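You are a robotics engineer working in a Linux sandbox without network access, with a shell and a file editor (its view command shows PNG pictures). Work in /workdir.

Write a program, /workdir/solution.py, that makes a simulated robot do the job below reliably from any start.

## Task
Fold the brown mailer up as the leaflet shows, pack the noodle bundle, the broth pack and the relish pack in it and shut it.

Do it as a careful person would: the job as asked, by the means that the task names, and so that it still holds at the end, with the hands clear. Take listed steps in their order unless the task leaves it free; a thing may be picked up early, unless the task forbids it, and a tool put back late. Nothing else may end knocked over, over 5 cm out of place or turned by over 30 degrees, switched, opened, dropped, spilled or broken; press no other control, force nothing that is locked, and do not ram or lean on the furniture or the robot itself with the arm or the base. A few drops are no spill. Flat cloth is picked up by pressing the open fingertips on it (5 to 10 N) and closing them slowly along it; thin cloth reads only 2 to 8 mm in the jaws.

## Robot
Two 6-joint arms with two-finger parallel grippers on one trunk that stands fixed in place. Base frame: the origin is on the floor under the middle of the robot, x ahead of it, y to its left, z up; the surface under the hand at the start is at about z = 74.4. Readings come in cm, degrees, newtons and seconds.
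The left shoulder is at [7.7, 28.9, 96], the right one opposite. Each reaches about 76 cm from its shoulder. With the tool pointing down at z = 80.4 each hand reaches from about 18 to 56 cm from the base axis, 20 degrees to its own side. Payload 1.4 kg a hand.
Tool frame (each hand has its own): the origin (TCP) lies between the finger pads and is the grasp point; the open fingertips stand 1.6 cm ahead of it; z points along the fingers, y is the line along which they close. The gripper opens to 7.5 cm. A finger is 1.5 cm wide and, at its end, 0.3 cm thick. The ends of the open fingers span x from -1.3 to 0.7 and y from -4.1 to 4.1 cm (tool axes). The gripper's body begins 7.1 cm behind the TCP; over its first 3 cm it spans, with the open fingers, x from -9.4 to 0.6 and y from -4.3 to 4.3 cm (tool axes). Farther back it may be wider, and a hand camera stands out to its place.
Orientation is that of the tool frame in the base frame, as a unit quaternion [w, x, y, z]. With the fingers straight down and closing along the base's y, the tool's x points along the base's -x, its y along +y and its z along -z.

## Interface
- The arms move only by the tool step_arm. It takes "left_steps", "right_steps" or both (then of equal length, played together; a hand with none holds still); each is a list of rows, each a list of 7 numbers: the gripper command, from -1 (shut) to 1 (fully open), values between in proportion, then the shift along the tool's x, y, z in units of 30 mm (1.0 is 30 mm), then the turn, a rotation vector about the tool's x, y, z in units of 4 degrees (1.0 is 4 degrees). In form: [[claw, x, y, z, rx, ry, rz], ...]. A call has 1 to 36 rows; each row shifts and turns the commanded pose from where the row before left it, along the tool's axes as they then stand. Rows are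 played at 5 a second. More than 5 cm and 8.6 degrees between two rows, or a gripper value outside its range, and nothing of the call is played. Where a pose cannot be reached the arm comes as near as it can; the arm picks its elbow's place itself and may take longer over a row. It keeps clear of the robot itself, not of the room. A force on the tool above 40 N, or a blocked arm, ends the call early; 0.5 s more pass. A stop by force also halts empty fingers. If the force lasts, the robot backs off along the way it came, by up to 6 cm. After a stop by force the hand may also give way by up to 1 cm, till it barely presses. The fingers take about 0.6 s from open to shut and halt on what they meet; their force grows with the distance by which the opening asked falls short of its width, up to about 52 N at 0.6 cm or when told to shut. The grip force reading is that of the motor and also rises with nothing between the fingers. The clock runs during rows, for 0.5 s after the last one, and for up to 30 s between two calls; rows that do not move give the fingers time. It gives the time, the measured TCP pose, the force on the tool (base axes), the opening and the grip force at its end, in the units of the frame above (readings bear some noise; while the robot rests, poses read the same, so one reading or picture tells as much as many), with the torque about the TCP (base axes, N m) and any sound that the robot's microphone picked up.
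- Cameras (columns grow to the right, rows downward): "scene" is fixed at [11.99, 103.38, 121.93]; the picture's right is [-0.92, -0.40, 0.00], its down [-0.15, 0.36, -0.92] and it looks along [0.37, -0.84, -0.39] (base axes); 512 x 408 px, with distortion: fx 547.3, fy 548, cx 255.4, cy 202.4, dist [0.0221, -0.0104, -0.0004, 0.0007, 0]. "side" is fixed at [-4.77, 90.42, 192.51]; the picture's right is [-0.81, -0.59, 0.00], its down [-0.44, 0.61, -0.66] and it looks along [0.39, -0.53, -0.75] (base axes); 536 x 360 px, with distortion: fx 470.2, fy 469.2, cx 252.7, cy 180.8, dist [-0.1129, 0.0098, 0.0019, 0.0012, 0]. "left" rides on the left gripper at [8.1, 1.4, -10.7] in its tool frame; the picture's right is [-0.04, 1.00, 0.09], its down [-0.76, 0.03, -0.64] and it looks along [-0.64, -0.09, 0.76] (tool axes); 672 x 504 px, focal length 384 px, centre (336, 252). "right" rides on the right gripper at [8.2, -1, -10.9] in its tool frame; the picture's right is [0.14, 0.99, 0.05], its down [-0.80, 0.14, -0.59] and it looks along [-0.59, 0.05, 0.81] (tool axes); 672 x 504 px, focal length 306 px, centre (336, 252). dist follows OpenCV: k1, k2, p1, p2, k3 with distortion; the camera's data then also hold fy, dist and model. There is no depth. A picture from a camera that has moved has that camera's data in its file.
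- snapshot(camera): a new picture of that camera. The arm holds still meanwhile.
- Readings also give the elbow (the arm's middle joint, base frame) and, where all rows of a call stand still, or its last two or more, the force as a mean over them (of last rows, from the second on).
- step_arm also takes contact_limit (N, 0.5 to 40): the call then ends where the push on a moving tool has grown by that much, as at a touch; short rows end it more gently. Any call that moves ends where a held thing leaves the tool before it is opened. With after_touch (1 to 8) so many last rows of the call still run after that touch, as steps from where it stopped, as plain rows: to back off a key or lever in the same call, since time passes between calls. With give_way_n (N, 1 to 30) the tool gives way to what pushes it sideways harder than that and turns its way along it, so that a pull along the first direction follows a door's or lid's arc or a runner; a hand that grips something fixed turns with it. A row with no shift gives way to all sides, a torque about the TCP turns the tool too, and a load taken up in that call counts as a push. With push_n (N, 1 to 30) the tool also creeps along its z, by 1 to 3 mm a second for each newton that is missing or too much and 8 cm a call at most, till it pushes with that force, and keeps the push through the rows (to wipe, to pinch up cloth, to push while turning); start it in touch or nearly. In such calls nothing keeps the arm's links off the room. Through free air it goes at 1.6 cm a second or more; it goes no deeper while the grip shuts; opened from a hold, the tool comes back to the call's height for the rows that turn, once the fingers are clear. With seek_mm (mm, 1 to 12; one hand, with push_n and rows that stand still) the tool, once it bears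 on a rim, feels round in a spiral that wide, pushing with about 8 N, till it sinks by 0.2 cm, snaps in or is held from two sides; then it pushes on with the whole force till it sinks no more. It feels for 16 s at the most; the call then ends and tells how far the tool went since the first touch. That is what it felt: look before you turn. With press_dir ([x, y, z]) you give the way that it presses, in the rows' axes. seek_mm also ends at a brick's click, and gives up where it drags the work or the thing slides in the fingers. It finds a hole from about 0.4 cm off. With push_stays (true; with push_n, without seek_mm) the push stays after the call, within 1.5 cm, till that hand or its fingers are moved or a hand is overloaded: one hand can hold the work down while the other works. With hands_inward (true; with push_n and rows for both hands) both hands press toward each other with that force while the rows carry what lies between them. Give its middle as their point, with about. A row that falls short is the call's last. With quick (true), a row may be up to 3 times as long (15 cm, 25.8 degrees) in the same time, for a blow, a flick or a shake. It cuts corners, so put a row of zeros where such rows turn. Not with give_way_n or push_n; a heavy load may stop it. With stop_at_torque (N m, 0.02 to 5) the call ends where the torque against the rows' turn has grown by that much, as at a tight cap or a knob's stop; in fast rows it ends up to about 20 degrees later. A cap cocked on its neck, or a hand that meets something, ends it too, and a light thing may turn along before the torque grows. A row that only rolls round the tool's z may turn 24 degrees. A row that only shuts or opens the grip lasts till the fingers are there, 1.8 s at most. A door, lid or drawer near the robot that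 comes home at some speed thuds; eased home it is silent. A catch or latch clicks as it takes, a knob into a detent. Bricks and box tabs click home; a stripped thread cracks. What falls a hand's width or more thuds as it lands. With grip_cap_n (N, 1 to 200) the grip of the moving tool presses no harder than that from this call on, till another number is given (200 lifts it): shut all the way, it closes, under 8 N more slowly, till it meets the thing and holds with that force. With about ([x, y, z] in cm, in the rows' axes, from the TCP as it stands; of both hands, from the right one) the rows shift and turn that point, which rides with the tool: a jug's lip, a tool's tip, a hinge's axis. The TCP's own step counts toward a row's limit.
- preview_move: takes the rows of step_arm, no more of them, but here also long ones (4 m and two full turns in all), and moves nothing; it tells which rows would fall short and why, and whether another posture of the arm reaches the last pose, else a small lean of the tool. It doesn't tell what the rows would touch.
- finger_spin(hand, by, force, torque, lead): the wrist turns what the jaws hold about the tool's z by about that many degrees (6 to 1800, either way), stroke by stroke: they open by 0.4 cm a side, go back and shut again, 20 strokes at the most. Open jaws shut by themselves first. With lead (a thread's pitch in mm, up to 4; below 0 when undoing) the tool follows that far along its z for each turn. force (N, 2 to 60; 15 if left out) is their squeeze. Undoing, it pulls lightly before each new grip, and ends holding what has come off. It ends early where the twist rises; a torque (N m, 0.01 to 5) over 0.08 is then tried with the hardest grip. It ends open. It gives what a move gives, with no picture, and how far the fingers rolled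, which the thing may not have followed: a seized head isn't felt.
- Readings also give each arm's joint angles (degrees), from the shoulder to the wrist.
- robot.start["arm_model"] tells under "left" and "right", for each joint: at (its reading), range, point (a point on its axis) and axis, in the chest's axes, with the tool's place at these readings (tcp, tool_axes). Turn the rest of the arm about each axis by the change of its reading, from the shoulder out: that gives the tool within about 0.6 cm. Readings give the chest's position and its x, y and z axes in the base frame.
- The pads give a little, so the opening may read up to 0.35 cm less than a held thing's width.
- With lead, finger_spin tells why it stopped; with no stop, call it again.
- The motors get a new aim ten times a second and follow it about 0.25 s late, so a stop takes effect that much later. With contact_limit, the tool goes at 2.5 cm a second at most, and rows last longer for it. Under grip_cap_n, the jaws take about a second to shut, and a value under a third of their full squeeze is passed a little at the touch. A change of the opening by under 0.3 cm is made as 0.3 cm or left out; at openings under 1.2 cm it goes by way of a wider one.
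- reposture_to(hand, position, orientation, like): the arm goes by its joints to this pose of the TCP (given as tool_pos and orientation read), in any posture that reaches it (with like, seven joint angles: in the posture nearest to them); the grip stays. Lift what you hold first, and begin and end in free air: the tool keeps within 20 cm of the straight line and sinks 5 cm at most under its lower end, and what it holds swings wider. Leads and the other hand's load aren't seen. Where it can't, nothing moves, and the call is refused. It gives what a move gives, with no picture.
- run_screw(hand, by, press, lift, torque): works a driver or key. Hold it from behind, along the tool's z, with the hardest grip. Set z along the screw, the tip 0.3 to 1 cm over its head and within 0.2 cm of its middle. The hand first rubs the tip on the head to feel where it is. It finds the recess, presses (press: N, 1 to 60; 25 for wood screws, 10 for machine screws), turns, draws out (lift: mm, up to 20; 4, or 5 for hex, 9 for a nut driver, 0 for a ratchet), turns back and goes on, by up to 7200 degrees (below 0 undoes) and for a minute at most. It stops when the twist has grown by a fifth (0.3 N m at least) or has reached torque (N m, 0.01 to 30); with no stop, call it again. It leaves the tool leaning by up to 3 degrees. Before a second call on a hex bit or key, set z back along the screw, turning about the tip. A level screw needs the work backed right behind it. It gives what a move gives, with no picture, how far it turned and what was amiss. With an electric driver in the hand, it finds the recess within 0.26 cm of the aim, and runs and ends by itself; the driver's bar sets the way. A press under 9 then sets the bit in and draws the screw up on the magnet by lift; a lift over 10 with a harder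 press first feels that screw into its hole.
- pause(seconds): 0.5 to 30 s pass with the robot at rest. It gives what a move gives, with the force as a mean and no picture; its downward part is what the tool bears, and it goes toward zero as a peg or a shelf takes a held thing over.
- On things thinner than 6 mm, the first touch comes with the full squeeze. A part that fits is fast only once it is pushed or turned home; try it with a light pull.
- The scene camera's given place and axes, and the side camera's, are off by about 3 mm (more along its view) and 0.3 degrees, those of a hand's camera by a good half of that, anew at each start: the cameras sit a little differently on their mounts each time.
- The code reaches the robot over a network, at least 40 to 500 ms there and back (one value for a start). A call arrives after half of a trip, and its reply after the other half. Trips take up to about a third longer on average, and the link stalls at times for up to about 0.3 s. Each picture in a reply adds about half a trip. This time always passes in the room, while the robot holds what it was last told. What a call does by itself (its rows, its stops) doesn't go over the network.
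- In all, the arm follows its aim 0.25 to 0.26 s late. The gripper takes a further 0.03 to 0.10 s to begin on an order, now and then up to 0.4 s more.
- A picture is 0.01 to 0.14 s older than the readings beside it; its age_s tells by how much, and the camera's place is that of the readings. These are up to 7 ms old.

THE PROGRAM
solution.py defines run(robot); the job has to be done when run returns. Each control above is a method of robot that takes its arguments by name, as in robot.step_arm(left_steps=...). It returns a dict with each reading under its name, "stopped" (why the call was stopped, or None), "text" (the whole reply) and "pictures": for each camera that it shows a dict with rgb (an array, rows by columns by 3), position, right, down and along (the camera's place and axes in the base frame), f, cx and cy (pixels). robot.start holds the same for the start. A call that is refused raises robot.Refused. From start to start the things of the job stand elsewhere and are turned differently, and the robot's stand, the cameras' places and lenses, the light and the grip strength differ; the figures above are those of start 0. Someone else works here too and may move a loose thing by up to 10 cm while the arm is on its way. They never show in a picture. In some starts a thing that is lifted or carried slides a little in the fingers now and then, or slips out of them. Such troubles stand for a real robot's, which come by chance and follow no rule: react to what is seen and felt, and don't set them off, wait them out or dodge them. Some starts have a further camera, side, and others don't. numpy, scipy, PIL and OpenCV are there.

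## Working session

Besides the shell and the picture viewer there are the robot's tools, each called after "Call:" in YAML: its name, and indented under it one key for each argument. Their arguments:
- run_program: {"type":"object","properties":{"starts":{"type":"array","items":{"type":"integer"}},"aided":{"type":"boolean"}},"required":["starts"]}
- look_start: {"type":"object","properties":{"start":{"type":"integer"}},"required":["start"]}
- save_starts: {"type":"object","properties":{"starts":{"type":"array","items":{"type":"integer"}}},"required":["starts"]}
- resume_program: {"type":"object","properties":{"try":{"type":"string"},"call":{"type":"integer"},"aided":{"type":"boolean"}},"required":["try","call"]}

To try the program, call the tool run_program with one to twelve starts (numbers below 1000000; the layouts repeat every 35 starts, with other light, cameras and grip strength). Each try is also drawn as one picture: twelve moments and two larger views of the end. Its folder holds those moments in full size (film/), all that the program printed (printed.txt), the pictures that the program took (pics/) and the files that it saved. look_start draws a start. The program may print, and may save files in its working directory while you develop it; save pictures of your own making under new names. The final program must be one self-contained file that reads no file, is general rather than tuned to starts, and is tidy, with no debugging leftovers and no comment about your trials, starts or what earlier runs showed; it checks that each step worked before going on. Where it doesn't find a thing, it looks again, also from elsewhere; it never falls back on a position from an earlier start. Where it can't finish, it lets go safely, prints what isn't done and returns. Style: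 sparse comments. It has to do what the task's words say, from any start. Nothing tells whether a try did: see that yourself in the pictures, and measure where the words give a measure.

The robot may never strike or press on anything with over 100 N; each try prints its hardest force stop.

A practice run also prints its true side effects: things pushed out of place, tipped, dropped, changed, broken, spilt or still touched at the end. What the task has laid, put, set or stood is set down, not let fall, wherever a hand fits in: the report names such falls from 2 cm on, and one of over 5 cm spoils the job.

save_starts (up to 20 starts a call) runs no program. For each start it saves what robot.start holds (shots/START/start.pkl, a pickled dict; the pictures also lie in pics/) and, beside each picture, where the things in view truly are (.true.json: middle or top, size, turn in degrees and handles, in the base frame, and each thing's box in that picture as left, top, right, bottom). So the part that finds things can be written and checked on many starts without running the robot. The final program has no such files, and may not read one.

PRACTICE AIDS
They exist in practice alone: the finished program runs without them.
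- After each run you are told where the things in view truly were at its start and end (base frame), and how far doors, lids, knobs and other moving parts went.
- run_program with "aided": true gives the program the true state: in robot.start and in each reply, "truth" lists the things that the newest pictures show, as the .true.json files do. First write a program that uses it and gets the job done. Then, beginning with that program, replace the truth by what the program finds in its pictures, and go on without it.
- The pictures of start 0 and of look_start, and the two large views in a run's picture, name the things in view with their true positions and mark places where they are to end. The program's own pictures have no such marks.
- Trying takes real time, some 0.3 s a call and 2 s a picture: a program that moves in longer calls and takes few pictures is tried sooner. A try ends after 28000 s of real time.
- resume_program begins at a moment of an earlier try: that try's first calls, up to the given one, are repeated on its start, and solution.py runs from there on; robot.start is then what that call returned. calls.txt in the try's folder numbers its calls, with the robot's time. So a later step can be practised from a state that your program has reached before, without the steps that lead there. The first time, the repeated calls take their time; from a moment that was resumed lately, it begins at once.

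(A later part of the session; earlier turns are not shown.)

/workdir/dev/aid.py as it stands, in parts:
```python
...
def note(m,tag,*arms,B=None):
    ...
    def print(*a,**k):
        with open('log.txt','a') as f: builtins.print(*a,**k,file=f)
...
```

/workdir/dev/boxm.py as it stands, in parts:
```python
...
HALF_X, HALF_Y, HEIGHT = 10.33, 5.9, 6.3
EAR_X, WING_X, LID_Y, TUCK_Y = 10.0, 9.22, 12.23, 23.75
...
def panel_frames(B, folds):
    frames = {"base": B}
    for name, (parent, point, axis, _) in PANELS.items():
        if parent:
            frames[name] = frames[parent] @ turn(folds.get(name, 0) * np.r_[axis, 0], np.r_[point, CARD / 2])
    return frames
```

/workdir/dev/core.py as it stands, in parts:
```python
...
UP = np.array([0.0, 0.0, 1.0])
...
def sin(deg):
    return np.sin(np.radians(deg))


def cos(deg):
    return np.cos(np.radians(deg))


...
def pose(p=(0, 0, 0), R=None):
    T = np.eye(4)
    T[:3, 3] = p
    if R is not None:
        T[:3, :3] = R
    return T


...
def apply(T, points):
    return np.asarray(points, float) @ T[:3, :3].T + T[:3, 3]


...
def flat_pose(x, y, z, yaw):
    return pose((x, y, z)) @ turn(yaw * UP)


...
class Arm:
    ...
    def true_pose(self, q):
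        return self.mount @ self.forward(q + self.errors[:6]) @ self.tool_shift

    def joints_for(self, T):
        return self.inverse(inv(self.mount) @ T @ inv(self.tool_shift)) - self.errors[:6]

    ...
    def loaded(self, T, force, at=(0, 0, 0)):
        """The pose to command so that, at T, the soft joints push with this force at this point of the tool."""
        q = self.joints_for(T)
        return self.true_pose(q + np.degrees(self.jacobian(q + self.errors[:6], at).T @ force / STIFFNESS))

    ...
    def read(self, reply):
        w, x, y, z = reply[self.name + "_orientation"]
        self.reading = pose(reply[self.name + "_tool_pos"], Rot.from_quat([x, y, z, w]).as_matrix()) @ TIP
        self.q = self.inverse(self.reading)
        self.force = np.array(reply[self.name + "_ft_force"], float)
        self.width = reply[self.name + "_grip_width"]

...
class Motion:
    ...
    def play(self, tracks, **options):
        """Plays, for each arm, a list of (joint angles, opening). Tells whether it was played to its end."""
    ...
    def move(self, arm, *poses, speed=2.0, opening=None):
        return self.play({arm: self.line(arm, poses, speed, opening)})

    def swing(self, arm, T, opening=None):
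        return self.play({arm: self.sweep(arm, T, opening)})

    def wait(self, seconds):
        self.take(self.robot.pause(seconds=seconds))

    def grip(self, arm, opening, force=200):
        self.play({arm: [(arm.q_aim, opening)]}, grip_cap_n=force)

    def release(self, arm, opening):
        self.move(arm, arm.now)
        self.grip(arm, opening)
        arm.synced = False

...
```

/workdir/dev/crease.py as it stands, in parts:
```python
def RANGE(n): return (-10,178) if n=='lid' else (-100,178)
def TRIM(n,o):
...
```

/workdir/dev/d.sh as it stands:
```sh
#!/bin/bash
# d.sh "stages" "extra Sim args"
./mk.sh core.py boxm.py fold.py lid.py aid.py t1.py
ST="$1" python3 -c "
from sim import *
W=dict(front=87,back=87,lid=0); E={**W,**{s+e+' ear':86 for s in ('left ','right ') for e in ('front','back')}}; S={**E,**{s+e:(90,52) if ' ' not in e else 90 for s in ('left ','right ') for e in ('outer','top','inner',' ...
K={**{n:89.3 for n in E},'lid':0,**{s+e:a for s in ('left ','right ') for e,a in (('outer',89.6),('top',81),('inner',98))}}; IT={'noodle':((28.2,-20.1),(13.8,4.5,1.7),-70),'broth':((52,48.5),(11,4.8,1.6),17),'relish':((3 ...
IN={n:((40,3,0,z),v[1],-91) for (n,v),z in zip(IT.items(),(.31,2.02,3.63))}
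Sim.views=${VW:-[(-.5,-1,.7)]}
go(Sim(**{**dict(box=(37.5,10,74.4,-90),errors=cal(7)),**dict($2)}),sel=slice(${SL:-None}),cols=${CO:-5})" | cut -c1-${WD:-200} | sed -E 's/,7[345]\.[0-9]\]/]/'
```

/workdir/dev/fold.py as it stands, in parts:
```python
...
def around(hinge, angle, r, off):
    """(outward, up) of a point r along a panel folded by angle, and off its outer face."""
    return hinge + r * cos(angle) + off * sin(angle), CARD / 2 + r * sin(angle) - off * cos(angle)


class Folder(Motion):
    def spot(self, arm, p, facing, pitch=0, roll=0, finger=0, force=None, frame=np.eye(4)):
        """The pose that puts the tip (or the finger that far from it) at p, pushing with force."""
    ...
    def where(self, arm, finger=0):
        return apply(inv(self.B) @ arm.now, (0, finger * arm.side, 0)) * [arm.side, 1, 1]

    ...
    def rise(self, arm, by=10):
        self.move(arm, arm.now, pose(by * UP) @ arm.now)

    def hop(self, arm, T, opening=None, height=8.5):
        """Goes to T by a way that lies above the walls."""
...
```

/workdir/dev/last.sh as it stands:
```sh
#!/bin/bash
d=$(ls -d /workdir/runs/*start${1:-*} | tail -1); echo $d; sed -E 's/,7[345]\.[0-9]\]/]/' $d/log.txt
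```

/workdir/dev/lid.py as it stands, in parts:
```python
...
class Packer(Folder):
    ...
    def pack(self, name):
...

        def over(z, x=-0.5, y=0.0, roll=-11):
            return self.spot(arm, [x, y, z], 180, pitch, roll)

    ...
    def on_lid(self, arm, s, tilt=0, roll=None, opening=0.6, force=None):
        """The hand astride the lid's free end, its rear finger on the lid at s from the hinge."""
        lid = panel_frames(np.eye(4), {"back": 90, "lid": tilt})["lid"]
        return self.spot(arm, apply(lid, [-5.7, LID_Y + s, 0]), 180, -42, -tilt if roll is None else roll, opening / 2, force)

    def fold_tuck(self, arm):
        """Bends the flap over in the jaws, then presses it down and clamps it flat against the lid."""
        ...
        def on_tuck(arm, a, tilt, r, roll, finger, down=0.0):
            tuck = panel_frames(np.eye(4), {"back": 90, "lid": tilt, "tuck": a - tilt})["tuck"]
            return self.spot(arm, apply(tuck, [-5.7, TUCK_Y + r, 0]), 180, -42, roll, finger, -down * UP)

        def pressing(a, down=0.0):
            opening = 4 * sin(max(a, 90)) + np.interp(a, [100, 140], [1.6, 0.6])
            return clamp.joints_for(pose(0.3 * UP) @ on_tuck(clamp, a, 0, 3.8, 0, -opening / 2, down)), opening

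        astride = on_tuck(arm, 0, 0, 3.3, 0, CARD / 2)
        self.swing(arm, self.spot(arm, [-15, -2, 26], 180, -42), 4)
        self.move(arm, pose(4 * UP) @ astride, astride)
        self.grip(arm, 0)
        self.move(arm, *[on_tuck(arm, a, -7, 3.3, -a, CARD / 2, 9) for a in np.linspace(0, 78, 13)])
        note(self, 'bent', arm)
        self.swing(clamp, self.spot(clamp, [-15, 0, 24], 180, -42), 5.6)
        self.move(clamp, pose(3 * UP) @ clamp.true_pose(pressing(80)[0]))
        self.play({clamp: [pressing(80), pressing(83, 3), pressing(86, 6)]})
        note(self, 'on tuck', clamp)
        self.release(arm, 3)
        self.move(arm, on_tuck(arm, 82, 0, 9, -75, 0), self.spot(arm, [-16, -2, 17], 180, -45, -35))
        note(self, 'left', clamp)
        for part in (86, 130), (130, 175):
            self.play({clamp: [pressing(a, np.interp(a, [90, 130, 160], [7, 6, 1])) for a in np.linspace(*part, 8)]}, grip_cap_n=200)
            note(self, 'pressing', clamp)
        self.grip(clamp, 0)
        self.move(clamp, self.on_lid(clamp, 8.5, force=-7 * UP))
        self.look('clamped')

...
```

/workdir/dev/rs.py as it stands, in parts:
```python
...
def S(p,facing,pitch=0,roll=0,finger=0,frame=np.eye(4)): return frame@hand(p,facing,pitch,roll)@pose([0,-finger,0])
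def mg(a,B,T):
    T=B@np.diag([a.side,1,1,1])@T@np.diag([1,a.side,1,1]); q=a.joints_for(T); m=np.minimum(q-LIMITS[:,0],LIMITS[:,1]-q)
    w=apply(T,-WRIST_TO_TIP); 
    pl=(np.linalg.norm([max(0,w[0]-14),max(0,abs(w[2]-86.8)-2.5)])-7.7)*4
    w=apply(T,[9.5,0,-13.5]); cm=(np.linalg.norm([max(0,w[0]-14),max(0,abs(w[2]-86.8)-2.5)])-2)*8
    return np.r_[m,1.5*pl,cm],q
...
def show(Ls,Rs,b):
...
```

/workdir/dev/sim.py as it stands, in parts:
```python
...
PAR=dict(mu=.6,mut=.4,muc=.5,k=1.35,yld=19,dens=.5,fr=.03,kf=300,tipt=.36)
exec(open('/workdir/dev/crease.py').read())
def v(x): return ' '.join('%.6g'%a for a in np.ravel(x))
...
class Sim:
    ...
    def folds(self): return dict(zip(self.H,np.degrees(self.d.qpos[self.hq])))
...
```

Call:
resume_program:
  try: "040_start7"
  call: 218
  aided: true

```text
start 7: the program ran to its end; ended at 636 s after 113 calls; force stops 0; side effects: kit box lid is still touched; picture: runs/042_start7/film.png
truly, at the start (base frame, cm): brown mailer middle [38.1, 10.5, 75.0], turned -102.0 degrees; noodle bundle middle [30.3, -18.6, 75.7], turned -50.0 degrees; brown mailer inside top [38.5, 10.4, 75.1], turned -102.0 degrees; broth pack middle [52.0, 48.5, 75.6], turned 17.0 degrees; relish pack middle [38.9, -39.1, 75.6], turned -151.0 degrees; brown mailer right inner wall middle [33.7, -9.5, 75.0], turned to 0.0 degrees (shut 90.0, open 0.0); brown mailer right wall top middle [34.5, -6.1, 75.0], turned to 0.0 degrees (shut 90.0, open 0.0); brown mailer right outer wall middle [35.2, -2.7, 75.0], turned to -0.0 degrees (shut 90.0, open 0.0); brown mailer right front ear middle [26.7, 0.0, 75.0], turned to -0.0 degrees (shut 90.0, open 0.0); brown mailer right back ear middle [44.1, -3.8, 75.0],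 turned to 0.0 degrees (shut 90.0, open 0.0); brown mailer front wall middle [29.3, 12.4, 75.0], turned to 0.0 degrees (shut 90.0, open 0.0); brown mailer left front ear middle [32.1, 24.7, 75.0], turned to -0.0 degrees (shut 90.0, open 0.0); brown mailer left outer wall middle [41.0, 23.6, 75.0], turned to -0.0 degrees (shut 90.0, open 0.0); brown mailer right lid wing middle [53.2, -4.7, 75.0], turned to 0.0 degrees (shut 90.0, open 0.0); brown mailer left wall top middle [41.7, 27.0, 75.0], turned to 0.0 degrees (shut 90.0, open 0.0); brown mailer back wall middle [47.0, 8.5, 75.0], turned to -0.0 degrees (shut 90.0, open 0.0)
truly, at the end (base frame, cm): brown mailer middle [42.6, 4.3, 75.0], turned -94.0 degrees; noodle bundle middle [42.7, 4.2, 76.0], turned -93.0 degrees; broth pack middle [42.5, 4.7, 77.6], turned -94.0 degrees; relish pack middle [42.6, 3.9, 79.1], turned -94.0 degrees; brown mailer tuck flap middle [37.8, 4.7, 89.9], turned to -41.6 degrees (shut 90.0, open 0.0); brown mailer right lid wing middle [41.6, -4.3, 82.3], turned to 102.7 degrees (shut 90.0, open 0.0); brown mailer lid middle [43.5, 4.3, 84.3], turned to 57.6 degrees (shut 90.0, open 0.0); brown mailer right wall top middle [41.9, -5.7, 81.3], turned to 81.4 degrees (shut 90.0, open 0.0); brown mailer left wall top middle [43.4, 14.3, 81.3], turned to 82.0 degrees (shut 90.0, open 0.0); brown mailer left lid wing middle [42.9, 13.0, 82.3], turned to 102.7 degrees (shut 90.0, open 0.0); brown mailer right inner wall middle [41.9, -5.3, 78.3], turned to 97.9 degrees (shut 90.0, open 0.0); brown mailer right outer wall middle [41.9, -6.0, 78.2], turned to 89.6 degrees (shut 90.0, open 0.0); brown mailer front wall middle [36.7, 4.8, 78.1], turned to 89.4 degrees (shut 90.0, open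 0.0); brown mailer left outer wall middle [43.4, 14.7, 78.2], turned to 89.6 degrees (shut 90.0, open 0.0); brown mailer left inner wall middle [43.3, 14.0, 78.3], turned to 97.3 degrees (shut 90.0, open 0.0); brown mailer left front ear middle [40.1, 14.6, 78.0], turned to 89.5 degrees (shut 90.0, open 0.0)
truly, parts that move: brown mailer right inner wall turns from 90 (shut) to 0 (open) degrees: 0 at the start, 0 to 97.9 on the way, 97.9 at the end; brown mailer right wall top turns from 90 (shut) to 0 (open) degrees: 0 at the start, 0 to 81.4 on the way, 81.4 at the end; brown mailer right outer wall turns from 90 (shut) to 0 (open) degrees: -0 at the start, -0 to 89.6 on the way, 89.6 at the end; brown mailer right front ear turns from 90 (shut) to 0 (open) degrees: -0 at the start, -0 to -0 on the way, -0 at the end; brown mailer right back ear turns from 90 (shut) to 0 (open) degrees: 0 at the start, 0 to 0 on the way, 0 at the end; brown mailer front wall turns from 90 (shut) to 0 (open) degrees: 0 at the start, 0 to 89.5 on the way, 89.4 at the end; brown mailer left front ear turns from 90 (shut) to 0 (open) degrees: -0 at the start, -0 to 89.5 on the way, 89.5 at the end; brown mailer left outer wall turns from 90 (shut) to 0 (open) degrees: -0 at the start, -0 to 89.6 on the way, 89.6 at the end
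```

```bash
cd /workdir/dev && ./last.sh
```

```text
/workdir/runs/042_start7
resumed 0.030000000000002913
look t421 box[41.6,4.4]-93/0 F89 B89 LFe90 LBe90 Lo90 Lt82 Li97 Ro90 Rt81 Ri98
picked t438 box[41.6,4.4]-93/0 |r [ 25.2 -12.3 0.4] F[-1 0 2] w4.46/6
down t448 box[41.6,4.4]-93/0 |r [ 0.3 -0. 1.4] F[-1 0 0] w4.46/6
packed t455 box[41.4,4.3]-94/0
   noodle [0.2 0.1 0.3] 1 broth [-44.8   7.8   0. ] 111 relish [43.5  0.2  0. ] -57
picked t464 box[41.4,4.3]-94/0 |l [-44.7 7.8 0.4] F[ 1 -2 0] w4.88/4
down t477 box[41.4,4.3]-94/0 |l [-0.5 0.1 2.5] F[-1 -1 4] w4.88/4
packed t483 box[41.4,4.3]-94/0
   noodle [0.2 0.1 0.3] 1 broth [-0.3  0.1  2. ] 1 relish [43.5  0.3  0. ] -57
picked t494 box[41.4,4.3]-94/0 |r [43.4 0.1 0.5] F[ 0 -1 1] w4.16/5
down t505 box[41.4,4.3]-94/0 |r [0.3 0.2 4.2] F[ 0 -1 2] w4.16/5
packed t511 box[41.4,4.3]-94/0
   noodle [0.2 0.1 0.3] 1 broth [-0.4 -0.1  2. ] -0 relish [ 0.5 -0.1  3.5] -0
bent t522 box[41.4,4.3]-94/3 lid-2 tuck84 |r [ 5.8 4.2 17.8] F[0 0 9] w0.20/55
on tuck t529 box[41.4,4.3]-94/0 lid-5 tuck86 |l [-6.2 4.7 18. ] F[-1 -2 6]
left t535 box[41.4,4.3]-94/0 lid-6 tuck49 |l [-6.2 4.8 18. ] F[1 0 3]
pressing t538 box[41.4,4.3]-94/5 B88 lid-9 |l [-6.1 7.6 16.7] F[0 1 9]
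pressing t540 box[41.4,4.3]-94/0 lid-4 tuck18 |l [-5.7 6.8 15.4] F[-2 -1 2]
clamped t547 box[41.8,4.3]-94/0 B89 lid1 tuck4
behind t552 box[41.8,4.3]-94/0 |r [13.2 7.6 13.2] F[ 1 -1 0]
half t560 box[41.5,4.5]-96/0 B90 Rw97 |r [ 9.8 1.9 12.9] F[1 0 0]
over t575 box[42.2,4.1]-92/0 tuck3 Rw172 |r [ 5.1 5. 12.9] F[ 1 -3 1] |l [-5.8 5.4 15.2] F[-1 3 9] w0.25/20
wing t578 box[42.2,4.1]-92/0 Rw103
both t583 box[42.2,4.0]-92/0 |r [ 5.6 5.8 15.4] F[1 0 2] w0.22/55 |l [-5.9 5.7 15.3] F[0 2 6] w0.25/21
handed t589 box[42.2,4.1]-92/0 lid0
behind t594 box[42.2,4.1]-92/0 |l [-13.2 7.9 13.2] F[ 0 -2 0]
half t602 box[42.0,4.0]-90/0 Lw74 |l [-10. 2.3 13. ] F[-2 1 1]
over t617 box[42.6,4.3]-94/0 B89 Lw172 |l [-5.4 5.1 12.9] F[-1 -4 0] |r [ 5.8 5.7 15.2] F[0 1 5] w0.22/55
wing t621 box[42.7,4.2]-94/0 Lw103
lowered t623 box[42.9,4.4]-94/0 lid43 |r [ 5.9 -0.3 12.7] F[ 0 -2 6] w0.22/55
lid t626 box[42.6,4.3]-94/0 lid39 tuck13 |r [ 5.7 -1. 12.1] F[ 2 -1 2]
lid t628 box[42.6,4.3]-94/0 B91 lid55 tuck8 |r [ 5.5 -2.1 9.9] F[ 2 -1 5]
lid t631 box[42.6,4.3]-94/0 lid64 tuck-32 |r [ 5.4 -3.2 9.1] F[ 1 -1 6]
lid t634 box[42.6,4.3]-94/0 lid89 tuck-84 |r [ 5.6 -3.9 6.7] F[ 1 -1 8]
shut t636 box[42.6,4.3]-94/0 lid58 tuck-42
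```

```bash
cd /workdir/dev && python3 - <<'E'
s=open('lid.py').read()
s=s.replace("opening = 4 * sin(max(a, 90)) + np.interp(a, [100, 140], [1.6, 0.6])","opening = 3.6 * sin(max(a, 90)) + np.interp(a, [100, 135], [2.6, 0.6])")
s=s.replace("on_tuck(clamp, a, 0, 3.8, 0,","on_tuck(clamp, a, lean, 3.6, 0,")
s=s.replace("""        self.swing(clamp, self.spot(clamp, [-15, 0, 24], 180, -42), 5.6)""","""        lean = np.degrees((HALF_Y - 3.3 - self.where(arm)[1]) / (TUCK_Y - LID_Y))
        self.swing(clamp, self.spot(clamp, [-15, 0, 24], 180, -42), 6.2)""")
open('lid.py','w').write(s)
E
./d.sh "shut(R)" "box=(40,3,74.4,-91),folds=K,lock=1,items=IN" | grep -E "^(left|clamped|FAIL|shut)|Error"; grep -E " 51[01]\." ../runs/042_start7/calls.txt
printf "042_start7\nshut(R)" > cfg.txt
```

```text
left t23 box[40.5,2.7]-91/0 lid3 tuck80 |l [-6.2 5.8 18.3] F[ 0 -1 5] L:tuck R:tuck
clamped t31 box[40.8,2.5]-91/0 lid2 tuck179 L:lid L:tuck
shut t96 box[42.8,2.4]-92/0 lid66 tuck105 Rw89 R:lid
263 511.1 s step_arm
```

Call:
resume_program:
  try: "042_start7"
  call: 263
  aided: true

```text
start 7: the program ran to its end; ended at 624 s after 59 calls; force stops 0; side effects: kit box lid is still touched; kit box flap is still touched; picture: runs/043_start7/film.png
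truly, at the start (base frame, cm): brown mailer middle [38.1, 10.5, 75.0], turned -102.0 degrees; noodle bundle middle [30.3, -18.6, 75.7], turned -50.0 degrees; brown mailer inside top [38.5, 10.4, 75.1], turned -102.0 degrees; broth pack middle [52.0, 48.5, 75.6], turned 17.0 degrees; relish pack middle [38.9, -39.1, 75.6], turned -151.0 degrees; brown mailer right inner wall middle [33.7, -9.5, 75.0], turned to 0.0 degrees (shut 90.0, open 0.0); brown mailer right wall top middle [34.5, -6.1, 75.0], turned to 0.0 degrees (shut 90.0, open 0.0); brown mailer right outer wall middle [35.2, -2.7, 75.0], turned to -0.0 degrees (shut 90.0, open 0.0); brown mailer right front ear middle [26.7, 0.0, 75.0], turned to -0.0 degrees (shut 90.0, open 0.0); brown mailer right back ear middle [44.1, -3.8, 75.0], turned to 0.0 degrees (shut 90.0, open 0.0); brown mailer front wall middle [29.3, 12.4, 75.0], turned to 0.0 degrees (shut 90.0, open 0.0); brown mailer left front ear middle [32.1, 24.7, 75.0], turned to -0.0 degrees (shut 90.0, open 0.0); brown mailer left outer wall middle [41.0, 23.6, 75.0], turned to -0.0 degrees (shut 90.0, open 0.0); brown mailer right lid wing middle [53.2, -4.7, 75.0], turned to 0.0 degrees (shut 90.0, open 0.0); brown mailer left wall top middle [41.7, 27.0, 75.0], turned to 0.0 degrees (shut 90.0, open 0.0); brown mailer back wall middle [47.0, 8.5, 75.0], turned to -0.0 degrees (shut 90.0, open 0.0)
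truly, at the end (base frame, cm): brown mailer middle [37.1, 1.8, 76.9], turned -90.0 degrees; noodle bundle middle [37.5, 1.6, 78.0], turned -90.0 degrees; brown mailer inside top [37.5, 1.8, 77.1], turned -90.0 degrees; broth pack middle [37.0, 2.3, 79.4], turned -92.0 degrees; relish pack middle [37.2, 2.0, 81.0], turned -92.0 degrees; brown mailer right lid wing middle [41.0, -6.1, 90.7], turned to 62.0 degrees (shut 90.0, open 0.0); brown mailer lid middle [43.0, 4.1, 88.8], turned to 1.5 degrees (shut 90.0, open 0.0); brown mailer right wall top middle [37.1, -6.9, 84.9], turned to 93.8 degrees (shut 90.0, open 0.0); brown mailer tuck flap middle [40.5, 4.8, 93.0], turned to 118.9 degrees (shut 90.0, open 0.0); brown mailer left lid wing middle [40.9, 14.1, 86.9], turned to 62.7 degrees (shut 90.0, open 0.0); brown mailer right inner wall middle [37.1, -7.1, 81.8], turned to 85.6 degrees (shut 90.0, open 0.0); brown mailer right outer wall middle [37.1, -7.8, 81.9], turned to 89.6 degrees (shut 90.0, open 0.0); brown mailer back wall middle [43.0, 2.4, 80.1], turned to 88.8 degrees (shut 90.0, open 0.0); brown mailer front wall middle [31.1, 2.3, 80.0], turned to 89.5 degrees (shut 90.0, open 0.0); brown mailer left wall top middle [37.0, 12.8, 81.2], turned to 94.8 degrees (shut 90.0, open 0.0); brown mailer left outer wall middle [37.0, 12.6, 78.1], turned to 89.6 degrees (shut 90.0, open 0.0)
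truly, parts that move: brown mailer right inner wall turns from 90 (shut) to 0 (open) degrees: 0 at the start, 0 to 97.9 on the way, 85.6 at the end; brown mailer right wall top turns from 90 (shut) to 0 (open) degrees: 0 at the start, 0 to 95.7 on the way, 93.8 at the end; brown mailer right outer wall turns from 90 (shut) to 0 (open) degrees: -0 at the start, -0 to 89.6 on the way, 89.6 at the end; brown mailer right front ear turns from 90 (shut) to 0 (open) degrees: -0 at the start, -0 to -0 on the way, -0 at the end; brown mailer right back ear turns from 90 (shut) to 0 (open) degrees: 0 at the start, 0 to 0 on the way, 0 at the end; brown mailer front wall turns from 90 (shut) to 0 (open) degrees: 0 at the start, 0 to 89.5 on the way, 89.5 at the end; brown mailer left front ear turns from 90 (shut) to 0 (open) degrees: -0 at the start, -0 to 89.5 on the way, 89.5 at the end; brown mailer left outer wall turns from 90 (shut) to 0 (open) degrees: -0 at the start, -0 to 89.6 on the way, 89.6 at the end
```

```bash
cd /workdir/dev && ./last.sh
```

```text
/workdir/runs/043_start7
resumed 0.2899999999999956
look t512 box[41.3,4.4]-93/0 F89 LFe90 LBe90 Lo90 Lt82 Li97 Ro90 Rt81 Ri98 B89
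bent t522 box[41.4,4.4]-94/2 lid-2 tuck83 |r [ 6. 4.2 17.9] F[ 2 -2 9] w0.22/55
on tuck t528 box[41.5,4.4]-94/0 B88 lid-4 tuck84 |l [-5.9 6.8 18.9] F[-2 3 10]
left t534 box[41.4,4.4]-93/0 lid-2 tuck90 |l [-5.9 6.3 18.4] F[-1 -1 4]
pressing t536 box[41.4,4.4]-93/0 lid0 tuck140 |l [-6.2 5. 14.6] F[0 0 3]
pressing t539 box[41.8,4.3]-95/0 lid-1 tuck171 |l [-6.2 6.1 14.5] F[ 0 -1 0]
clamped t541 box[42.0,4.2]-94/0 B90 lid2 tuck172
behind t546 box[42.0,4.2]-94/0 |r [13.2 7.7 13.2] F[ 2 -2 -1]
half t554 box[41.7,4.4]-96/0 lid3 Rw95 |r [ 9.9 1.8 12.8] F[ 2 1 -1]
over t566 box[42.6,5.1]-89/0 Rw115 |r [ 9.7 4.7 12.8] F[ 6 -4 0] |l [-5.9 4.8 14.3] F[-4 4 8] w0.68/51
wing t569 box[42.8,5.3]-88/0 Rw68
both t574 box[42.8,5.3]-88/0 |r [ 5.8 5.3 15.3] F[ 1 -2 3] w0.58/55 |l [-5.9 5. 14.3] F[-3 0 7] w0.68/51
handed t581 box[42.8,5.3]-88/0
behind t585 box[42.8,5.3]-88/0 |l [-13. 7.8 13.2] F[ 0 -3 0]
half t594 box[42.7,5.2]-87/0 Lw76 |l [-9.9 2.1 13.1] F[-2 1 0]
over t605 box[43.4,4.8]-92/0 lid2 Lw86 |l [-8.7 6.3 13.9] F[-6 -3 -2] |r [ 5.8 5.1 15.1] F[3 3 6] w0.58/55
wing t608 box[42.6,4.3]-87/0 Lw65
lowered t611 box[43.7,5.3,76.1]-88/11 Lt95 Li84 Rt96 Ri85 lid23 Lw64 |r [ 4.9 0.4 15.6] F[ 3 -5 17] w1.10/55
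lid t614 box[41.6,4.9]-98/0 B91 lid22 tuck146 Rw66 |r [ 5.8 1.4 12.9] F[0 1 4]
lid t617 box[41.6,4.9]-98/2 tuck161 Lw63 |r [ 5.4 2. 12.8] F[1 3 7]
lid t619 box[38.0,5.2]-93/0 lid14 tuck121 Rw62 |r [6. 2.5 9.5] F[2 1 6]
lid t622 box[38.1,5.3]-93/3 B89 lid7 |r [6.3 3.6 9.5] F[ 6 -1 19]
shut t624 box[37.1,1.8,76.9]-90/11 Rt94 Ri86 lid2 tuck119
```

```bash
cd /workdir/dev && cat > /tmp/p.py <<'E'
from rs import *
for pitch in (-60,-66,-72):
  W=[S([-18,6,11],180,pitch),S([-13,7.5,11],180,pitch),S([-9.5,4.5,11],180,pitch),S([-6.5,6,11],180,pitch)]
  for b in (40,3,-91),(38,0,-90),(36,0,-90),(34,0,-90),(36,3,-95): print(pitch,b,show(W,[],b),mg(L,flat_pose(*b[:2],74.4,b[2]),W[2])[1])
def tk(a): return S(apply(panel_frames(np.eye(4), {"back": 90, "lid": -6,'tuck':a+6})["tuck"],[-5.7,TUCK_Y+3.3,0]),180,-42,-a)
def lid(s,t=0,roll=None,w=.6):
    return S(apply(panel_frames(np.eye(4), {"back": 90, "lid": t})["lid"],[-5.7,LID_Y+s,0]),180,-42,-t if roll is None else roll,w/2)
for b in (38,0,-90),(36,0,-90),(34,0,-90): print(show([tk(78),lid(8.5,72,-36,3.4),S([-3,-4,10],180,-20,-14),S([-20,-5,10],180,-20,-14)],[],b))
E
./py /tmp/p.py
```

```text
-60 (40, 3, -91)  14/J6 27/J6 28/J5 29/J5 | | [  6.  33. 101.  38.  30. -80.]
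-60 (38, 0, -90)  23/J6 28/J5 30/J5 31/J5 | | [ 11.  27. 111.  24.  32. -69.]
-60 (36, 0, -90)  23/J6 28/J5 30/J5 31/J5 | | [ 11.  23. 117.  21.  32. -68.]
-60 (34, 0, -90)  23/J6 28/J5 30/J5 32/J5 | | [ 12.  20. 122.  18.  32. -67.]
-60 (36, 3, -95)  7/J6 21/J6 28/J5 29/J5 | | [  7.  29. 106.  41.  30. -86.]
-66 (40, 3, -91)  7/J6 22/J5 22/J5 23/J5 | | [  4.  34. 102.  37.  24. -83.]
-66 (38, 0, -90)  17/J6 22/J5 23/J5 25/J5 | | [  9.  28. 113.  20.  25. -69.]
-66 (36, 0, -90)  17/J6 22/J5 24/J5 25/J5 | | [  9.  25. 119.  16.  26. -68.]
-66 (34, 0, -90)  16/J6 22/J5 24/J5 26/J5 | | [ 10.  21. 124.  13.  26. -67.]
-66 (36, 3, -95)  -1/J6 15/J6 22/J5 22/J5 | | [  5.  32. 106.  42.  24. -90.]
-72 (40, 3, -91)  -3/J6 16/J5 16/J5 17/J5 | | [  2.  37. 102.  37.  18. -86.]
-72 (38, 0, -90)  9/J6 16/J5 17/J5 19/J5 | | [  7.  30. 115.  14.  19. -68.]
-72 (36, 0, -90)  8/J6 16/J5 17/J5 19/J5 | | [  7.  27. 121.  11.  19. -67.]
-72 (34, 0, -90)  7/J6 16/J5 18/J5 20/J5 | | [  8.  23. 127.   7.  20. -66.]
-72 (36, 3, -95)  -11/J6 7/J6 16/J5 16/J5 | | [  3.  35. 105.  45.  18. -96.]
 13/J4 20/J3 58/J3 35/J3 | |
 12/J4 16/J3 55/J3 32/J3 | |
 10/J3 11/J7 51/J3 28/J3 | |
```

```bash
cd /workdir/dev && cp lid.py lid_v1.py && python3 - <<'E'
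s=open('lid.py').read()
a=s.index("        self.move(clamp, self.on_lid(clamp, 8.5, force")
s=s[:a]+'''        self.wait(4)
        self.release(clamp, 3)
        self.move(clamp, self.on_lid(clamp, 10.5, opening=5), self.on_lid(clamp, 15, opening=5), opening=6.5)
        self.move(clamp, self.spot(clamp, [-18, 3, 20], 180, -50))
        self.look('clamped')

    def by_wing(self, arm, x, y=0.0, finger=0.0, force=None):
        lid = panel_frames(np.eye(4), {"back": 90, "lid": self.folds["lid"]})["lid"]
        return self.spot(arm, apply(lid, [-x, LID_Y + 4.7, y]), 180, np.interp(x, [9, 14], [-68, -58]), 0, finger, force)

    def take_lid(self, arm):
        self.move(arm, self.by_wing(arm, 17), self.by_wing(arm, 7), opening=4)
        self.grip(arm, 0)
        self.move(arm, self.by_wing(arm, 7, force=-6 * UP))
        self.look('held')

    def fold_wing(self, arm):
        """The front finger pushes the wing round; then the jaws clamp it flat against the lid."""
        holder = self.other(arm)
        held = holder.aim

        def pressing(a):
            x, y = around(WING_X, min(a, 135), 3.8, np.interp(a, [20, 90], [0.5, 0.1]))
            y = min(y, np.interp(a, [135, 180], [y, 0.3]) if a > 135 else y)
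            opening = max(0, y + np.interp(a, [-20, 40, 100, 135], [1.3, 2, 2, 0.3]))
            force = np.interp(a, [0, 100, 140, 180], [0, 4, 4, 1]) * np.array([sin(a), -cos(min(a, 100)), 0])
            T = self.by_wing(arm, x, y, -opening / 2, force)
            brace = holder.loaded(held, -0.7 * self.B[:3, :3] @ (force * [arm.side, 1, 1]))
            return (arm.joints_for(T), opening), (holder.joints_for(brace), 0)

        self.move(arm, self.by_wing(arm, 17, -1.8), arm.true_pose(pressing(-20)[0][0]), opening=0)
        for part in (-20, 45), (45, 95), (95, 135), (135, 180):
            self.play(dict(zip((arm, holder), zip(*map(pressing, np.linspace(*part, 8))))))
            note(self, 'pressing', arm)
        self.grip(arm, 0)
        self.move(arm, self.by_wing(arm, 6.8, force=-6 * UP))
        note(self, 'clamped', arm)
        self.leave_lid(holder)

    def leave_lid(self, arm):
        self.release(arm, 3)
        self.move(arm, self.by_wing(arm, 9, 1), self.by_wing(arm, 17), opening=5)
        self.look('left')

    def lower_lid(self, arm):
        def astride(tilt, s, roll, opening, down):
            return arm.joints_for(self.on_lid(arm, s, tilt, roll, opening, -down * UP)), opening

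        stages = [(-8, 12, 0, 5.5, 0), (2, 10, 0, 4, 3), (25, 9.3, -8, 3.6, 3), (52, 8.5, -22, 3.4, 3), (72, 8.5, -36, 3.4, 3), (80, 8.5, -10, 5, 3), (92, 9, 5, 5, 12)]
        self.hop(arm, arm.true_pose(astride(*stages[0])[0]), 5.5, 21)
        for part in zip(stages, stages[1:]):
            self.play({arm: [astride(*p) for p in np.linspace(*part, 9)[1:]]})
            note(self, 'lid', arm)
        self.rise(arm, 5)
        self.look('shut')

    def wings(self, arm):
        other = self.other(arm)
        self.take_lid(arm)
        self.fold_wing(other)
        self.fold_wing(arm)
        self.leave_lid(arm)

    def shut(self, arm):
        self.fold_tuck(arm)
        self.wings(arm)
        self.lower_lid(arm)
'''
open('lid.py','w').write(s)
s=open('crease.py').read().replace("(-100,178)","(-100,172)")
open('crease.py','w').write(s)
E
VW="[(-1,-.8,.15,0,0,12)]" CO=6 SL=7,None ./d.sh "shut(R)" "box=(40,3,74.4,-91),folds=K,lock=1,items=IN"
```

```text
look t1 box[40.0,3.0]-91/0 F89 B89 LFe90 RFe90 LBe90 RBe90 Lo90 Lt81 Li98 Ro90 Rt81 Ri98
bent t12 box[40.4,2.8]-91/2 lid-1 tuck82 |r [ 6.1 3.8 17.3] F[ 1 -1 8] w0.25/0 R:tuck
on tuck t18 box[40.4,2.8]-91/0 lid-3 |l [-6.2 6.5 18.7] F[0 0 7] L:tuck R:tuck
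left t23 box[40.5,2.7]-91/0 lid3 tuck80 |l [-6.2 5.8 18.3] F[ 0 -1 5] L:tuck R:tuck
pressing t25 box[40.6,2.7]-91/0 tuck126 |l [-6.2 4.7 16. ] F[-1 -2 7] L:tuck
pressing t28 box[40.7,2.6]-91/0 lid-0 tuck157 |l [-6. 5.8 15.9] F[-3 -2 6] w1.12/0 L:lid L:tuck
clamped t38 box[40.9,2.5]-91/0 tuck107 L:lid L:tuck
held t43 box[41.6,3.4]-91/0 lid2 R(5):right wing R:lid R:right wing
pressing t49 box[41.2,3.2]-89/0 Lw23 Rw2 |l [-12.4 7.1 11.3] F[-2 2 1] L:left wing R(5):right wing R:lid R:right wing
pressing t51 box[41.3,3.3]-90/0 Lw90 |l [-9.3 6. 11.2] F[-4 0 0] L:left wing R(5):right wing R:lid R:right wing
pressing t54 box[41.6,3.5]-92/0 Lw133 Rw-0 |l [-7. 4.9 11. ] F[-4 -1 0] L:left wing R(5):right wing R:lid R:right wing
pressing t57 box[41.6,3.5]-91/0 Lw170 |l [-7. 5.8 11. ] F[-1 -1 0] w0.73/0 L:left wing L:lid R(5):right wing R:lid R:right wing
clamped t59 box[41.6,3.4]-91/0 Lw179 |l [-7.1 5.8 10.5] F[-1 -1 5] w0.29/0 L:left wing L:lid R(5):right wing R:lid R:right wing
left t63 box[41.6,3.4]-91/0 L:left wing L:lid R(5):right wing R:lid R:right wing
pressing t67 box[41.6,3.4]-91/0 Rw30 |r [12.5 6.5 11.4] F[2 2 1] L:left wing L:lid R:right wing
pressing t70 box[41.6,3.4]-91/0 Rw93 |r [ 9.1 5.4 11.3] F[3 0 0] L:left wing L:lid R:right wing
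pressing t73 box[41.7,3.4]-91/0 lid1 Rw132 |r [ 7. 4.8 11.3] F[ 4 -1 0] L:left wing L:lid R:right wing
pressing t76 box[41.6,3.5]-91/0 Rw170 |r [ 7. 5.8 11.2] F[ 2 -1 1] w0.73/0 L:left wing L:lid R:lid R:right wing
clamped t78 box[41.6,3.5]-91/0 Rw179 |r [ 7.1 5.8 10.7] F[0 0 6] w0.28/0 L:left wing L:lid R:lid R:right wing
left t82 box[41.7,3.5]-92/0 Lw107 L:left wing L:lid R:lid R:right wing
left t87 box[42.4,4.4]-89/0 Rw107 R:lid R:right wing
lid t93 box[42.4,4.4]-89/0 lid5 tuck116 Lw106 Rw107 |r [ 6.1 3.2 16. ] F[0 0 3] R:lid R:tuck
lid t95 box[42.4,4.4]-89/0 lid22 |r [ 6.1 0.6 14.8] F[1 0 4] R:lid R:tuck
lid t98 box[42.4,4.4]-89/0 lid58 |r [ 5.9 -2.9 10.6] F[ 0 -1 3] R:lid R:tuck
lid t100 box[42.5,4.5]-89/0 lid76 tuck111 Rw105 |r [ 6. -4. 7.7] F[0 0 2] R:lid R:tuck
lid t102 box[42.5,4.5]-89/0 lid81 tuck106 |r [ 6. -4.8 7.5] F[0 1 2] R:front R:lid
lid t104 box[42.4,4.3]-90/0 lid94 Rw134 |r [ 6.4 -5.4 5.6] F[ 0 0 10] R:lid
shut t106 box[42.4,4.4]-91/0 lid67 Rw107 R:lid
```

```bash
cd /workdir/dev && python3 - <<'E'
s=open('lid.py').read()
s=s.replace("def by_wing(self, arm, x, y=0.0, finger=0.0, force=None):","def by_wing(self, arm, x, y=0.0, finger=0.0, force=None, s=4.7):").replace("LID_Y + 4.7, y","LID_Y + s, y")
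s=s.replace("self.by_wing(arm, 17), self.by_wing(arm, 7), opening=4)","self.by_wing(arm, 17, s=7.5), self.by_wing(arm, 7.4, s=7.5), opening=4)").replace("self.by_wing(arm, 7, force=-6 * UP)","self.by_wing(arm, 7.4, force=-6 * UP, s=7.5)")
s=s.replace("def over(z, x=-0.5,","def over(z, x=0.0,")
open('lid.py','w').write(s)
E
./d.sh "shut(R)" "box=(41.4,4.3,74.4,-94),folds=K,lock=1,items={n:((41.4,4.3,*v[0][2:]),v[1],-94) for n,v in IN.items()}" | grep -E "^(held|left|clamped|FAIL|shut)|Error"
```

```text
left t23 box[41.7,4.2]-93/0 lid3 tuck80 |l [-5.9 6. 18.4] F[ 0 -1 5] L:tuck R:tuck
clamped t38 box[42.2,3.9]-94/0 tuck107 L:lid L:tuck
held t43 box[42.6,4.1]-94/0 R:lid R:right wing R:tuck
clamped t59 box[42.6,4.0]-94/0 Lw179 |l [-7.2 5.8 10.7] F[ 0 -1 5] w0.29/0 L:left wing L:lid R:lid R:right wing
left t63 box[42.6,4.0]-94/0 L:left wing L:lid R:lid R:right wing
clamped t78 box[42.6,4.1]-94/0 Rw179 |r [ 7.1 5.7 10.7] F[0 0 6] w0.28/0 L:left wing L:lid R:lid R:right wing
left t82 box[42.7,4.2]-94/0 lid0 Lw107 L:left wing L:lid R:lid R:right wing
left t87 box[43.4,4.9]-92/0 Rw107 R:lid R:right wing
shut t106 box[43.5,5.0]-93/0 lid70 R:lid
```

Call:
resume_program:
  try: "042_start7"
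  call: 263
  aided: true

```text
start 7: the program ran to its end; ended at 631 s after 55 calls; force stops 0; side effects: kit box lid is still touched; picture: runs/044_start7/film.png
truly, at the start (base frame, cm): brown mailer middle [38.1, 10.5, 75.0], turned -102.0 degrees; noodle bundle middle [30.3, -18.6, 75.7], turned -50.0 degrees; brown mailer inside top [38.5, 10.4, 75.1], turned -102.0 degrees; broth pack middle [52.0, 48.5, 75.6], turned 17.0 degrees; relish pack middle [38.9, -39.1, 75.6], turned -151.0 degrees; brown mailer right inner wall middle [33.7, -9.5, 75.0], turned to 0.0 degrees (shut 90.0, open 0.0); brown mailer right wall top middle [34.5, -6.1, 75.0], turned to 0.0 degrees (shut 90.0, open 0.0); brown mailer right outer wall middle [35.2, -2.7, 75.0], turned to -0.0 degrees (shut 90.0, open 0.0); brown mailer right front ear middle [26.7, 0.0, 75.0], turned to -0.0 degrees (shut 90.0, open 0.0); brown mailer right back ear middle [44.1, -3.8, 75.0], turned to 0.0 degrees (shut 90.0, open 0.0); brown mailer front wall middle [29.3, 12.4, 75.0], turned to 0.0 degrees (shut 90.0, open 0.0); brown mailer left front ear middle [32.1, 24.7, 75.0], turned to -0.0 degrees (shut 90.0, open 0.0); brown mailer left outer wall middle [41.0, 23.6, 75.0], turned to -0.0 degrees (shut 90.0, open 0.0); brown mailer right lid wing middle [53.2, -4.7, 75.0], turned to 0.0 degrees (shut 90.0, open 0.0); brown mailer left wall top middle [41.7, 27.0, 75.0], turned to 0.0 degrees (shut 90.0, open 0.0); brown mailer back wall middle [47.0, 8.5, 75.0], turned to -0.0 degrees (shut 90.0, open 0.0)
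truly, at the end (base frame, cm): brown mailer middle [42.7, 5.4, 75.0], turned -95.0 degrees; broth pack middle [42.5, 5.5, 77.6], turned -95.0 degrees; relish pack middle [42.6, 4.9, 79.1], turned -95.0 degrees; brown mailer right lid wing middle [41.5, -3.2, 81.4], turned to 103.1 degrees (shut 90.0, open 0.0); brown mailer tuck flap middle [37.5, 5.9, 82.9], turned to 104.0 degrees (shut 90.0, open 0.0); brown mailer right wall top middle [41.9, -4.6, 81.3], turned to 81.4 degrees (shut 90.0, open 0.0); brown mailer right front ear middle [38.6, -4.3, 78.0], turned to 89.5 degrees (shut 90.0, open 0.0); brown mailer lid middle [43.2, 5.4, 83.5], turned to 66.3 degrees (shut 90.0, open 0.0); brown mailer right inner wall middle [41.9, -4.2, 78.3], turned to 97.8 degrees (shut 90.0, open 0.0); brown mailer right outer wall middle [41.8, -4.9, 78.2], turned to 89.6 degrees (shut 90.0, open 0.0); brown mailer left wall top middle [43.6, 15.4, 81.3], turned to 82.1 degrees (shut 90.0, open 0.0); brown mailer front wall middle [36.8, 5.9, 78.1], turned to 89.4 degrees (shut 90.0, open 0.0); brown mailer left lid wing middle [43.0, 14.1, 81.4], turned to 103.2 degrees (shut 90.0, open 0.0); brown mailer left outer wall middle [43.6, 15.7, 78.2], turned to 89.6 degrees (shut 90.0, open 0.0); brown mailer left inner wall middle [43.5, 15.0, 78.3], turned to 97.2 degrees (shut 90.0, open 0.0); brown mailer back wall middle [48.5, 4.9, 78.1], turned to 91.2 degrees (shut 90.0, open 0.0)
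truly, parts that move: brown mailer right inner wall turns from 90 (shut) to 0 (open) degrees: 0 at the start, 0 to 97.9 on the way, 97.8 at the end; brown mailer right wall top turns from 90 (shut) to 0 (open) degrees: 0 at the start, 0 to 81.4 on the way, 81.4 at the end; brown mailer right outer wall turns from 90 (shut) to 0 (open) degrees: -0 at the start, -0 to 89.6 on the way, 89.6 at the end; brown mailer right front ear turns from 90 (shut) to 0 (open) degrees: -0 at the start, -0 to 89.5 on the way, 89.5 at the end; brown mailer right back ear turns from 90 (shut) to 0 (open) degrees: 0 at the start, 0 to 0 on the way, 0 at the end; brown mailer front wall turns from 90 (shut) to 0 (open) degrees: 0 at the start, 0 to 89.5 on the way, 89.4 at the end; brown mailer left front ear turns from 90 (shut) to 0 (open) degrees: -0 at the start, -0 to -0 on the way, -0 at the end; brown mailer left outer wall turns from 90 (shut) to 0 (open) degrees: -0 at the start, -0 to 89.6 on the way, 89.6 at the end
```

```bash
cd /workdir/dev && ./last.sh
```

```text
/workdir/runs/044_start7
resumed 0.2899999999999956
look t512 box[41.3,4.4]-93/0 F89 B89 RFe90 Lo90 Lt82 Li97 Ro90 Rt81 Ri98
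bent t522 box[41.4,4.4]-94/2 B89 lid-2 tuck84 |r [ 6. 4.1 17.9] F[ 1 -1 10] w0.22/55
on tuck t528 box[41.4,4.4]-94/0 lid-5 tuck85 |l [-6. 6.9 18.9] F[-2 3 10]
left t534 box[41.4,4.4]-94/0 lid-2 tuck93 |l [-5.9 6.2 18.2] F[ 0 -2 4]
pressing t536 box[41.4,4.4]-94/0 lid0 tuck140 |l [-6.1 5. 14.6] F[0 1 3]
  !! 539 stopped in row 8 (left hand): the held thing left the tool; the commanded pose is now the measured one
pressing t539 box[41.7,4.3]-95/0 lid-0 tuck172 |l [-6.2 6. 14.5] F[0 0 0]
clamped t552 box[41.8,4.3]-94/0 lid0 tuck103
held t558 box[42.1,4.9]-94/0 B90 tuck102
pressing t563 box[42.0,4.9]-94/0 Lw30 Rw1 |l [-12.4 6.4 11. ] F[-2 4 1]
pressing t565 box[42.0,4.9]-94/0 Lw94 |l [-8.6 5.6 11.5] F[-3 1 1]
pressing t568 box[42.0,5.0]-94/0 Lw136 |l [-6.2 4.9 11.1] F[-1 0 0]
pressing t570 box[42.0,5.0]-94/0 Lw172 |l [-6.5 5.8 11.1] F[ 1 -3 0]
clamped t573 box[42.0,5.0]-94/0 |l [-6.7 5.8 10.8] F[ 0 -2 5] w0.50/55
left t578 box[42.1,5.0]-94/0
pressing t582 box[42.1,5.0]-94/0 Rw34 |r [12.7 6.8 11.2] F[1 3 0]
pressing t585 box[42.2,4.9]-93/0 Rw114 |r [ 8.3 4.7 11.8] F[2 0 0]
pressing t587 box[42.4,5.0]-92/0 tuck101 Rw137 |r [ 7.1 4.6 11.7] F[6 0 1]
pressing t590 box[42.3,5.1]-93/0 lid-0 Rw172 |r [ 7.1 5.8 11.6] F[ 2 -1 3]
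clamped t597 box[42.3,5.1]-93/0 |r [ 7.3 5.9 11.4] F[2 0 8] w0.63/23
left t602 box[42.5,5.2]-94/0 Lw104
left t607 box[42.7,5.4]-95/0 Rw104
lid t616 box[42.7,5.4]-95/0 lid5 tuck115 |r [ 6.2 3.3 16.1] F[ 2 -3 1]
lid t618 box[42.7,5.4]-95/0 B91 lid18 |r [ 6. 0.8 15.2] F[0 1 6] w3.76/2
  !! 621 stopped in row 7 (right hand): the held thing left the tool; the commanded pose is now the measured one
lid t621 box[42.8,5.5]-95/0 lid48 |r [ 5.9 -2.3 11.9] F[1 0 1]
lid t623 box[42.8,5.5]-95/0 lid75 |r [ 6. -3.8 7.9] F[0 0 1]
lid t626 box[42.8,5.5]-95/0 lid84 tuck102 |r [ 6.3 -5. 7.1] F[0 1 2]
lid t629 box[42.7,5.4]-95/0 lid92 |r [ 6.7 -5.6 6.5] F[ 5 -2 17]
shut t631 box[42.7,5.4]-95/0 lid66 tuck104
```

```bash
cd /workdir/dev && cat > x.py <<'E'
def _x(self,arm):
    self.hop(arm,self.spot(arm,[0,-3,13],180,-20),0,13)
    for y,f in ((-4,10),(-4,22),(-4,33)):
        self.move(arm,self.spot(arm,[0,y,6.9],180,-20,force=-f*UP),speed=1); note(self,f'f{f}',arm)
    self.wait(20); self.move(arm,arm.now); self.move(arm,pose(7*UP)@arm.now,speed=.3); self.look('up'); self.wait(10); self.look('later')
Folder.x=_x
E
printf '044_start7\nx(R)' > cfg.txt; ./mk.sh core.py boxm.py fold.py lid.py aid.py t1.py x.py; tail -1 ../runs/044_start7/calls.txt; grep -E " 62[01]\." ../runs/042_start7/calls.txt
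```

```text
318 631.1 s step_arm
325 620.6 s step_arm
```

Call:
resume_program:
  try: "044_start7"
  call: 318
  aided: true

```text
start 7: the program ran to its end; ended at 681 s after 9 calls; force stops 0; side effects: none; picture: runs/045_start7/film.png
truly, at the start (base frame, cm): brown mailer middle [38.1, 10.5, 75.0], turned -102.0 degrees; noodle bundle middle [30.3, -18.6, 75.7], turned -50.0 degrees; brown mailer inside top [38.5, 10.4, 75.1], turned -102.0 degrees; broth pack middle [52.0, 48.5, 75.6], turned 17.0 degrees; relish pack middle [38.9, -39.1, 75.6], turned -151.0 degrees; brown mailer right inner wall middle [33.7, -9.5, 75.0], turned to 0.0 degrees (shut 90.0, open 0.0); brown mailer right wall top middle [34.5, -6.1, 75.0], turned to 0.0 degrees (shut 90.0, open 0.0); brown mailer right outer wall middle [35.2, -2.7, 75.0], turned to -0.0 degrees (shut 90.0, open 0.0); brown mailer right front ear middle [26.7, 0.0, 75.0], turned to -0.0 degrees (shut 90.0, open 0.0); brown mailer right back ear middle [44.1, -3.8, 75.0], turned to 0.0 degrees (shut 90.0, open 0.0); brown mailer front wall middle [29.3, 12.4, 75.0], turned to 0.0 degrees (shut 90.0, open 0.0); brown mailer left front ear middle [32.1, 24.7, 75.0], turned to -0.0 degrees (shut 90.0, open 0.0); brown mailer left outer wall middle [41.0, 23.6, 75.0], turned to -0.0 degrees (shut 90.0, open 0.0); brown mailer right lid wing middle [53.2, -4.7, 75.0], turned to 0.0 degrees (shut 90.0, open 0.0); brown mailer left wall top middle [41.7, 27.0, 75.0], turned to 0.0 degrees (shut 90.0, open 0.0); brown mailer back wall middle [47.0, 8.5, 75.0], turned to -0.0 degrees (shut 90.0, open 0.0)
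truly, at the end (base frame, cm): brown mailer middle [44.5, 5.3, 75.0], turned -92.0 degrees; noodle bundle middle [44.2, 5.0, 76.0], turned -92.0 degrees; broth pack middle [43.9, 5.3, 77.6], turned -93.0 degrees; relish pack middle [43.9, 4.7, 79.1], turned -93.0 degrees; brown mailer tuck flap middle [39.5, 5.5, 83.7], turned to 104.3 degrees (shut 90.0, open 0.0); brown mailer front wall middle [38.6, 5.5, 78.1], turned to 89.4 degrees (shut 90.0, open 0.0); brown mailer right front ear middle [40.8, -4.6, 78.0], turned to 89.5 degrees (shut 90.0, open 0.0); brown mailer right lid wing middle [43.8, -3.4, 81.9], turned to 103.0 degrees (shut 90.0, open 0.0); brown mailer left wall top middle [45.0, 15.3, 81.3], turned to 82.1 degrees (shut 90.0, open 0.0); brown mailer lid middle [45.2, 5.2, 83.9], turned to 62.4 degrees (shut 90.0, open 0.0); brown mailer right wall top middle [44.1, -4.8, 81.3], turned to 81.5 degrees (shut 90.0, open 0.0); brown mailer left lid wing middle [44.5, 13.9, 81.9], turned to 103.1 degrees (shut 90.0, open 0.0); brown mailer right inner wall middle [44.1, -4.4, 78.3], turned to 97.8 degrees (shut 90.0, open 0.0); brown mailer left outer wall middle [45.0, 15.6, 78.2], turned to 89.6 degrees (shut 90.0, open 0.0); brown mailer right outer wall middle [44.1, -5.1, 78.2], turned to 89.6 degrees (shut 90.0, open 0.0); brown mailer left inner wall middle [45.0, 14.9, 78.3], turned to 97.2 degrees (shut 90.0, open 0.0)
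truly, parts that move: brown mailer right inner wall turns from 90 (shut) to 0 (open) degrees: 0 at the start, 0 to 97.9 on the way, 97.8 at the end; brown mailer right wall top turns from 90 (shut) to 0 (open) degrees: 0 at the start, 0 to 81.5 on the way, 81.5 at the end; brown mailer right outer wall turns from 90 (shut) to 0 (open) degrees: -0 at the start, -0 to 89.6 on the way, 89.6 at the end; brown mailer right front ear turns from 90 (shut) to 0 (open) degrees: -0 at the start, -0 to 89.5 on the way, 89.5 at the end; brown mailer right back ear turns from 90 (shut) to 0 (open) degrees: 0 at the start, 0 to 0 on the way, 0 at the end; brown mailer front wall turns from 90 (shut) to 0 (open) degrees: 0 at the start, 0 to 89.5 on the way, 89.4 at the end; brown mailer left front ear turns from 90 (shut) to 0 (open) degrees: -0 at the start, -0 to -0 on the way, -0 at the end; brown mailer left outer wall turns from 90 (shut) to 0 (open) degrees: -0 at the start, -0 to 89.6 on the way, 89.6 at the end
```

```bash
cd /workdir/dev && ./last.sh
```

```text
/workdir/runs/045_start7
resumed 0.05999999999999717
look t631 box[42.7,5.4]-95/0 F89 RFe90 Lo90 Lt82 Li97 Ro90 Rt81 Ri98 lid66 tuck104 Lw103 Rw103
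f10 t637 box[44.4,5.4]-92/0 lid66 |r [ 2.2 -7.7 3.3] F[-1 0 2]
f22 t639 box[44.5,5.3]-92/0 lid81 tuck102 |r [ 4.1 -9.3 0.3] F[ 0 -1 6]
f33 t641 box[44.5,5.3]-92/0 |r [ 4.4 -9.4 0.2] F[-3 1 19]
up t670 box[44.5,5.3]-92/0 lid62 tuck104
later t680 box[44.5,5.3]-92/0
```

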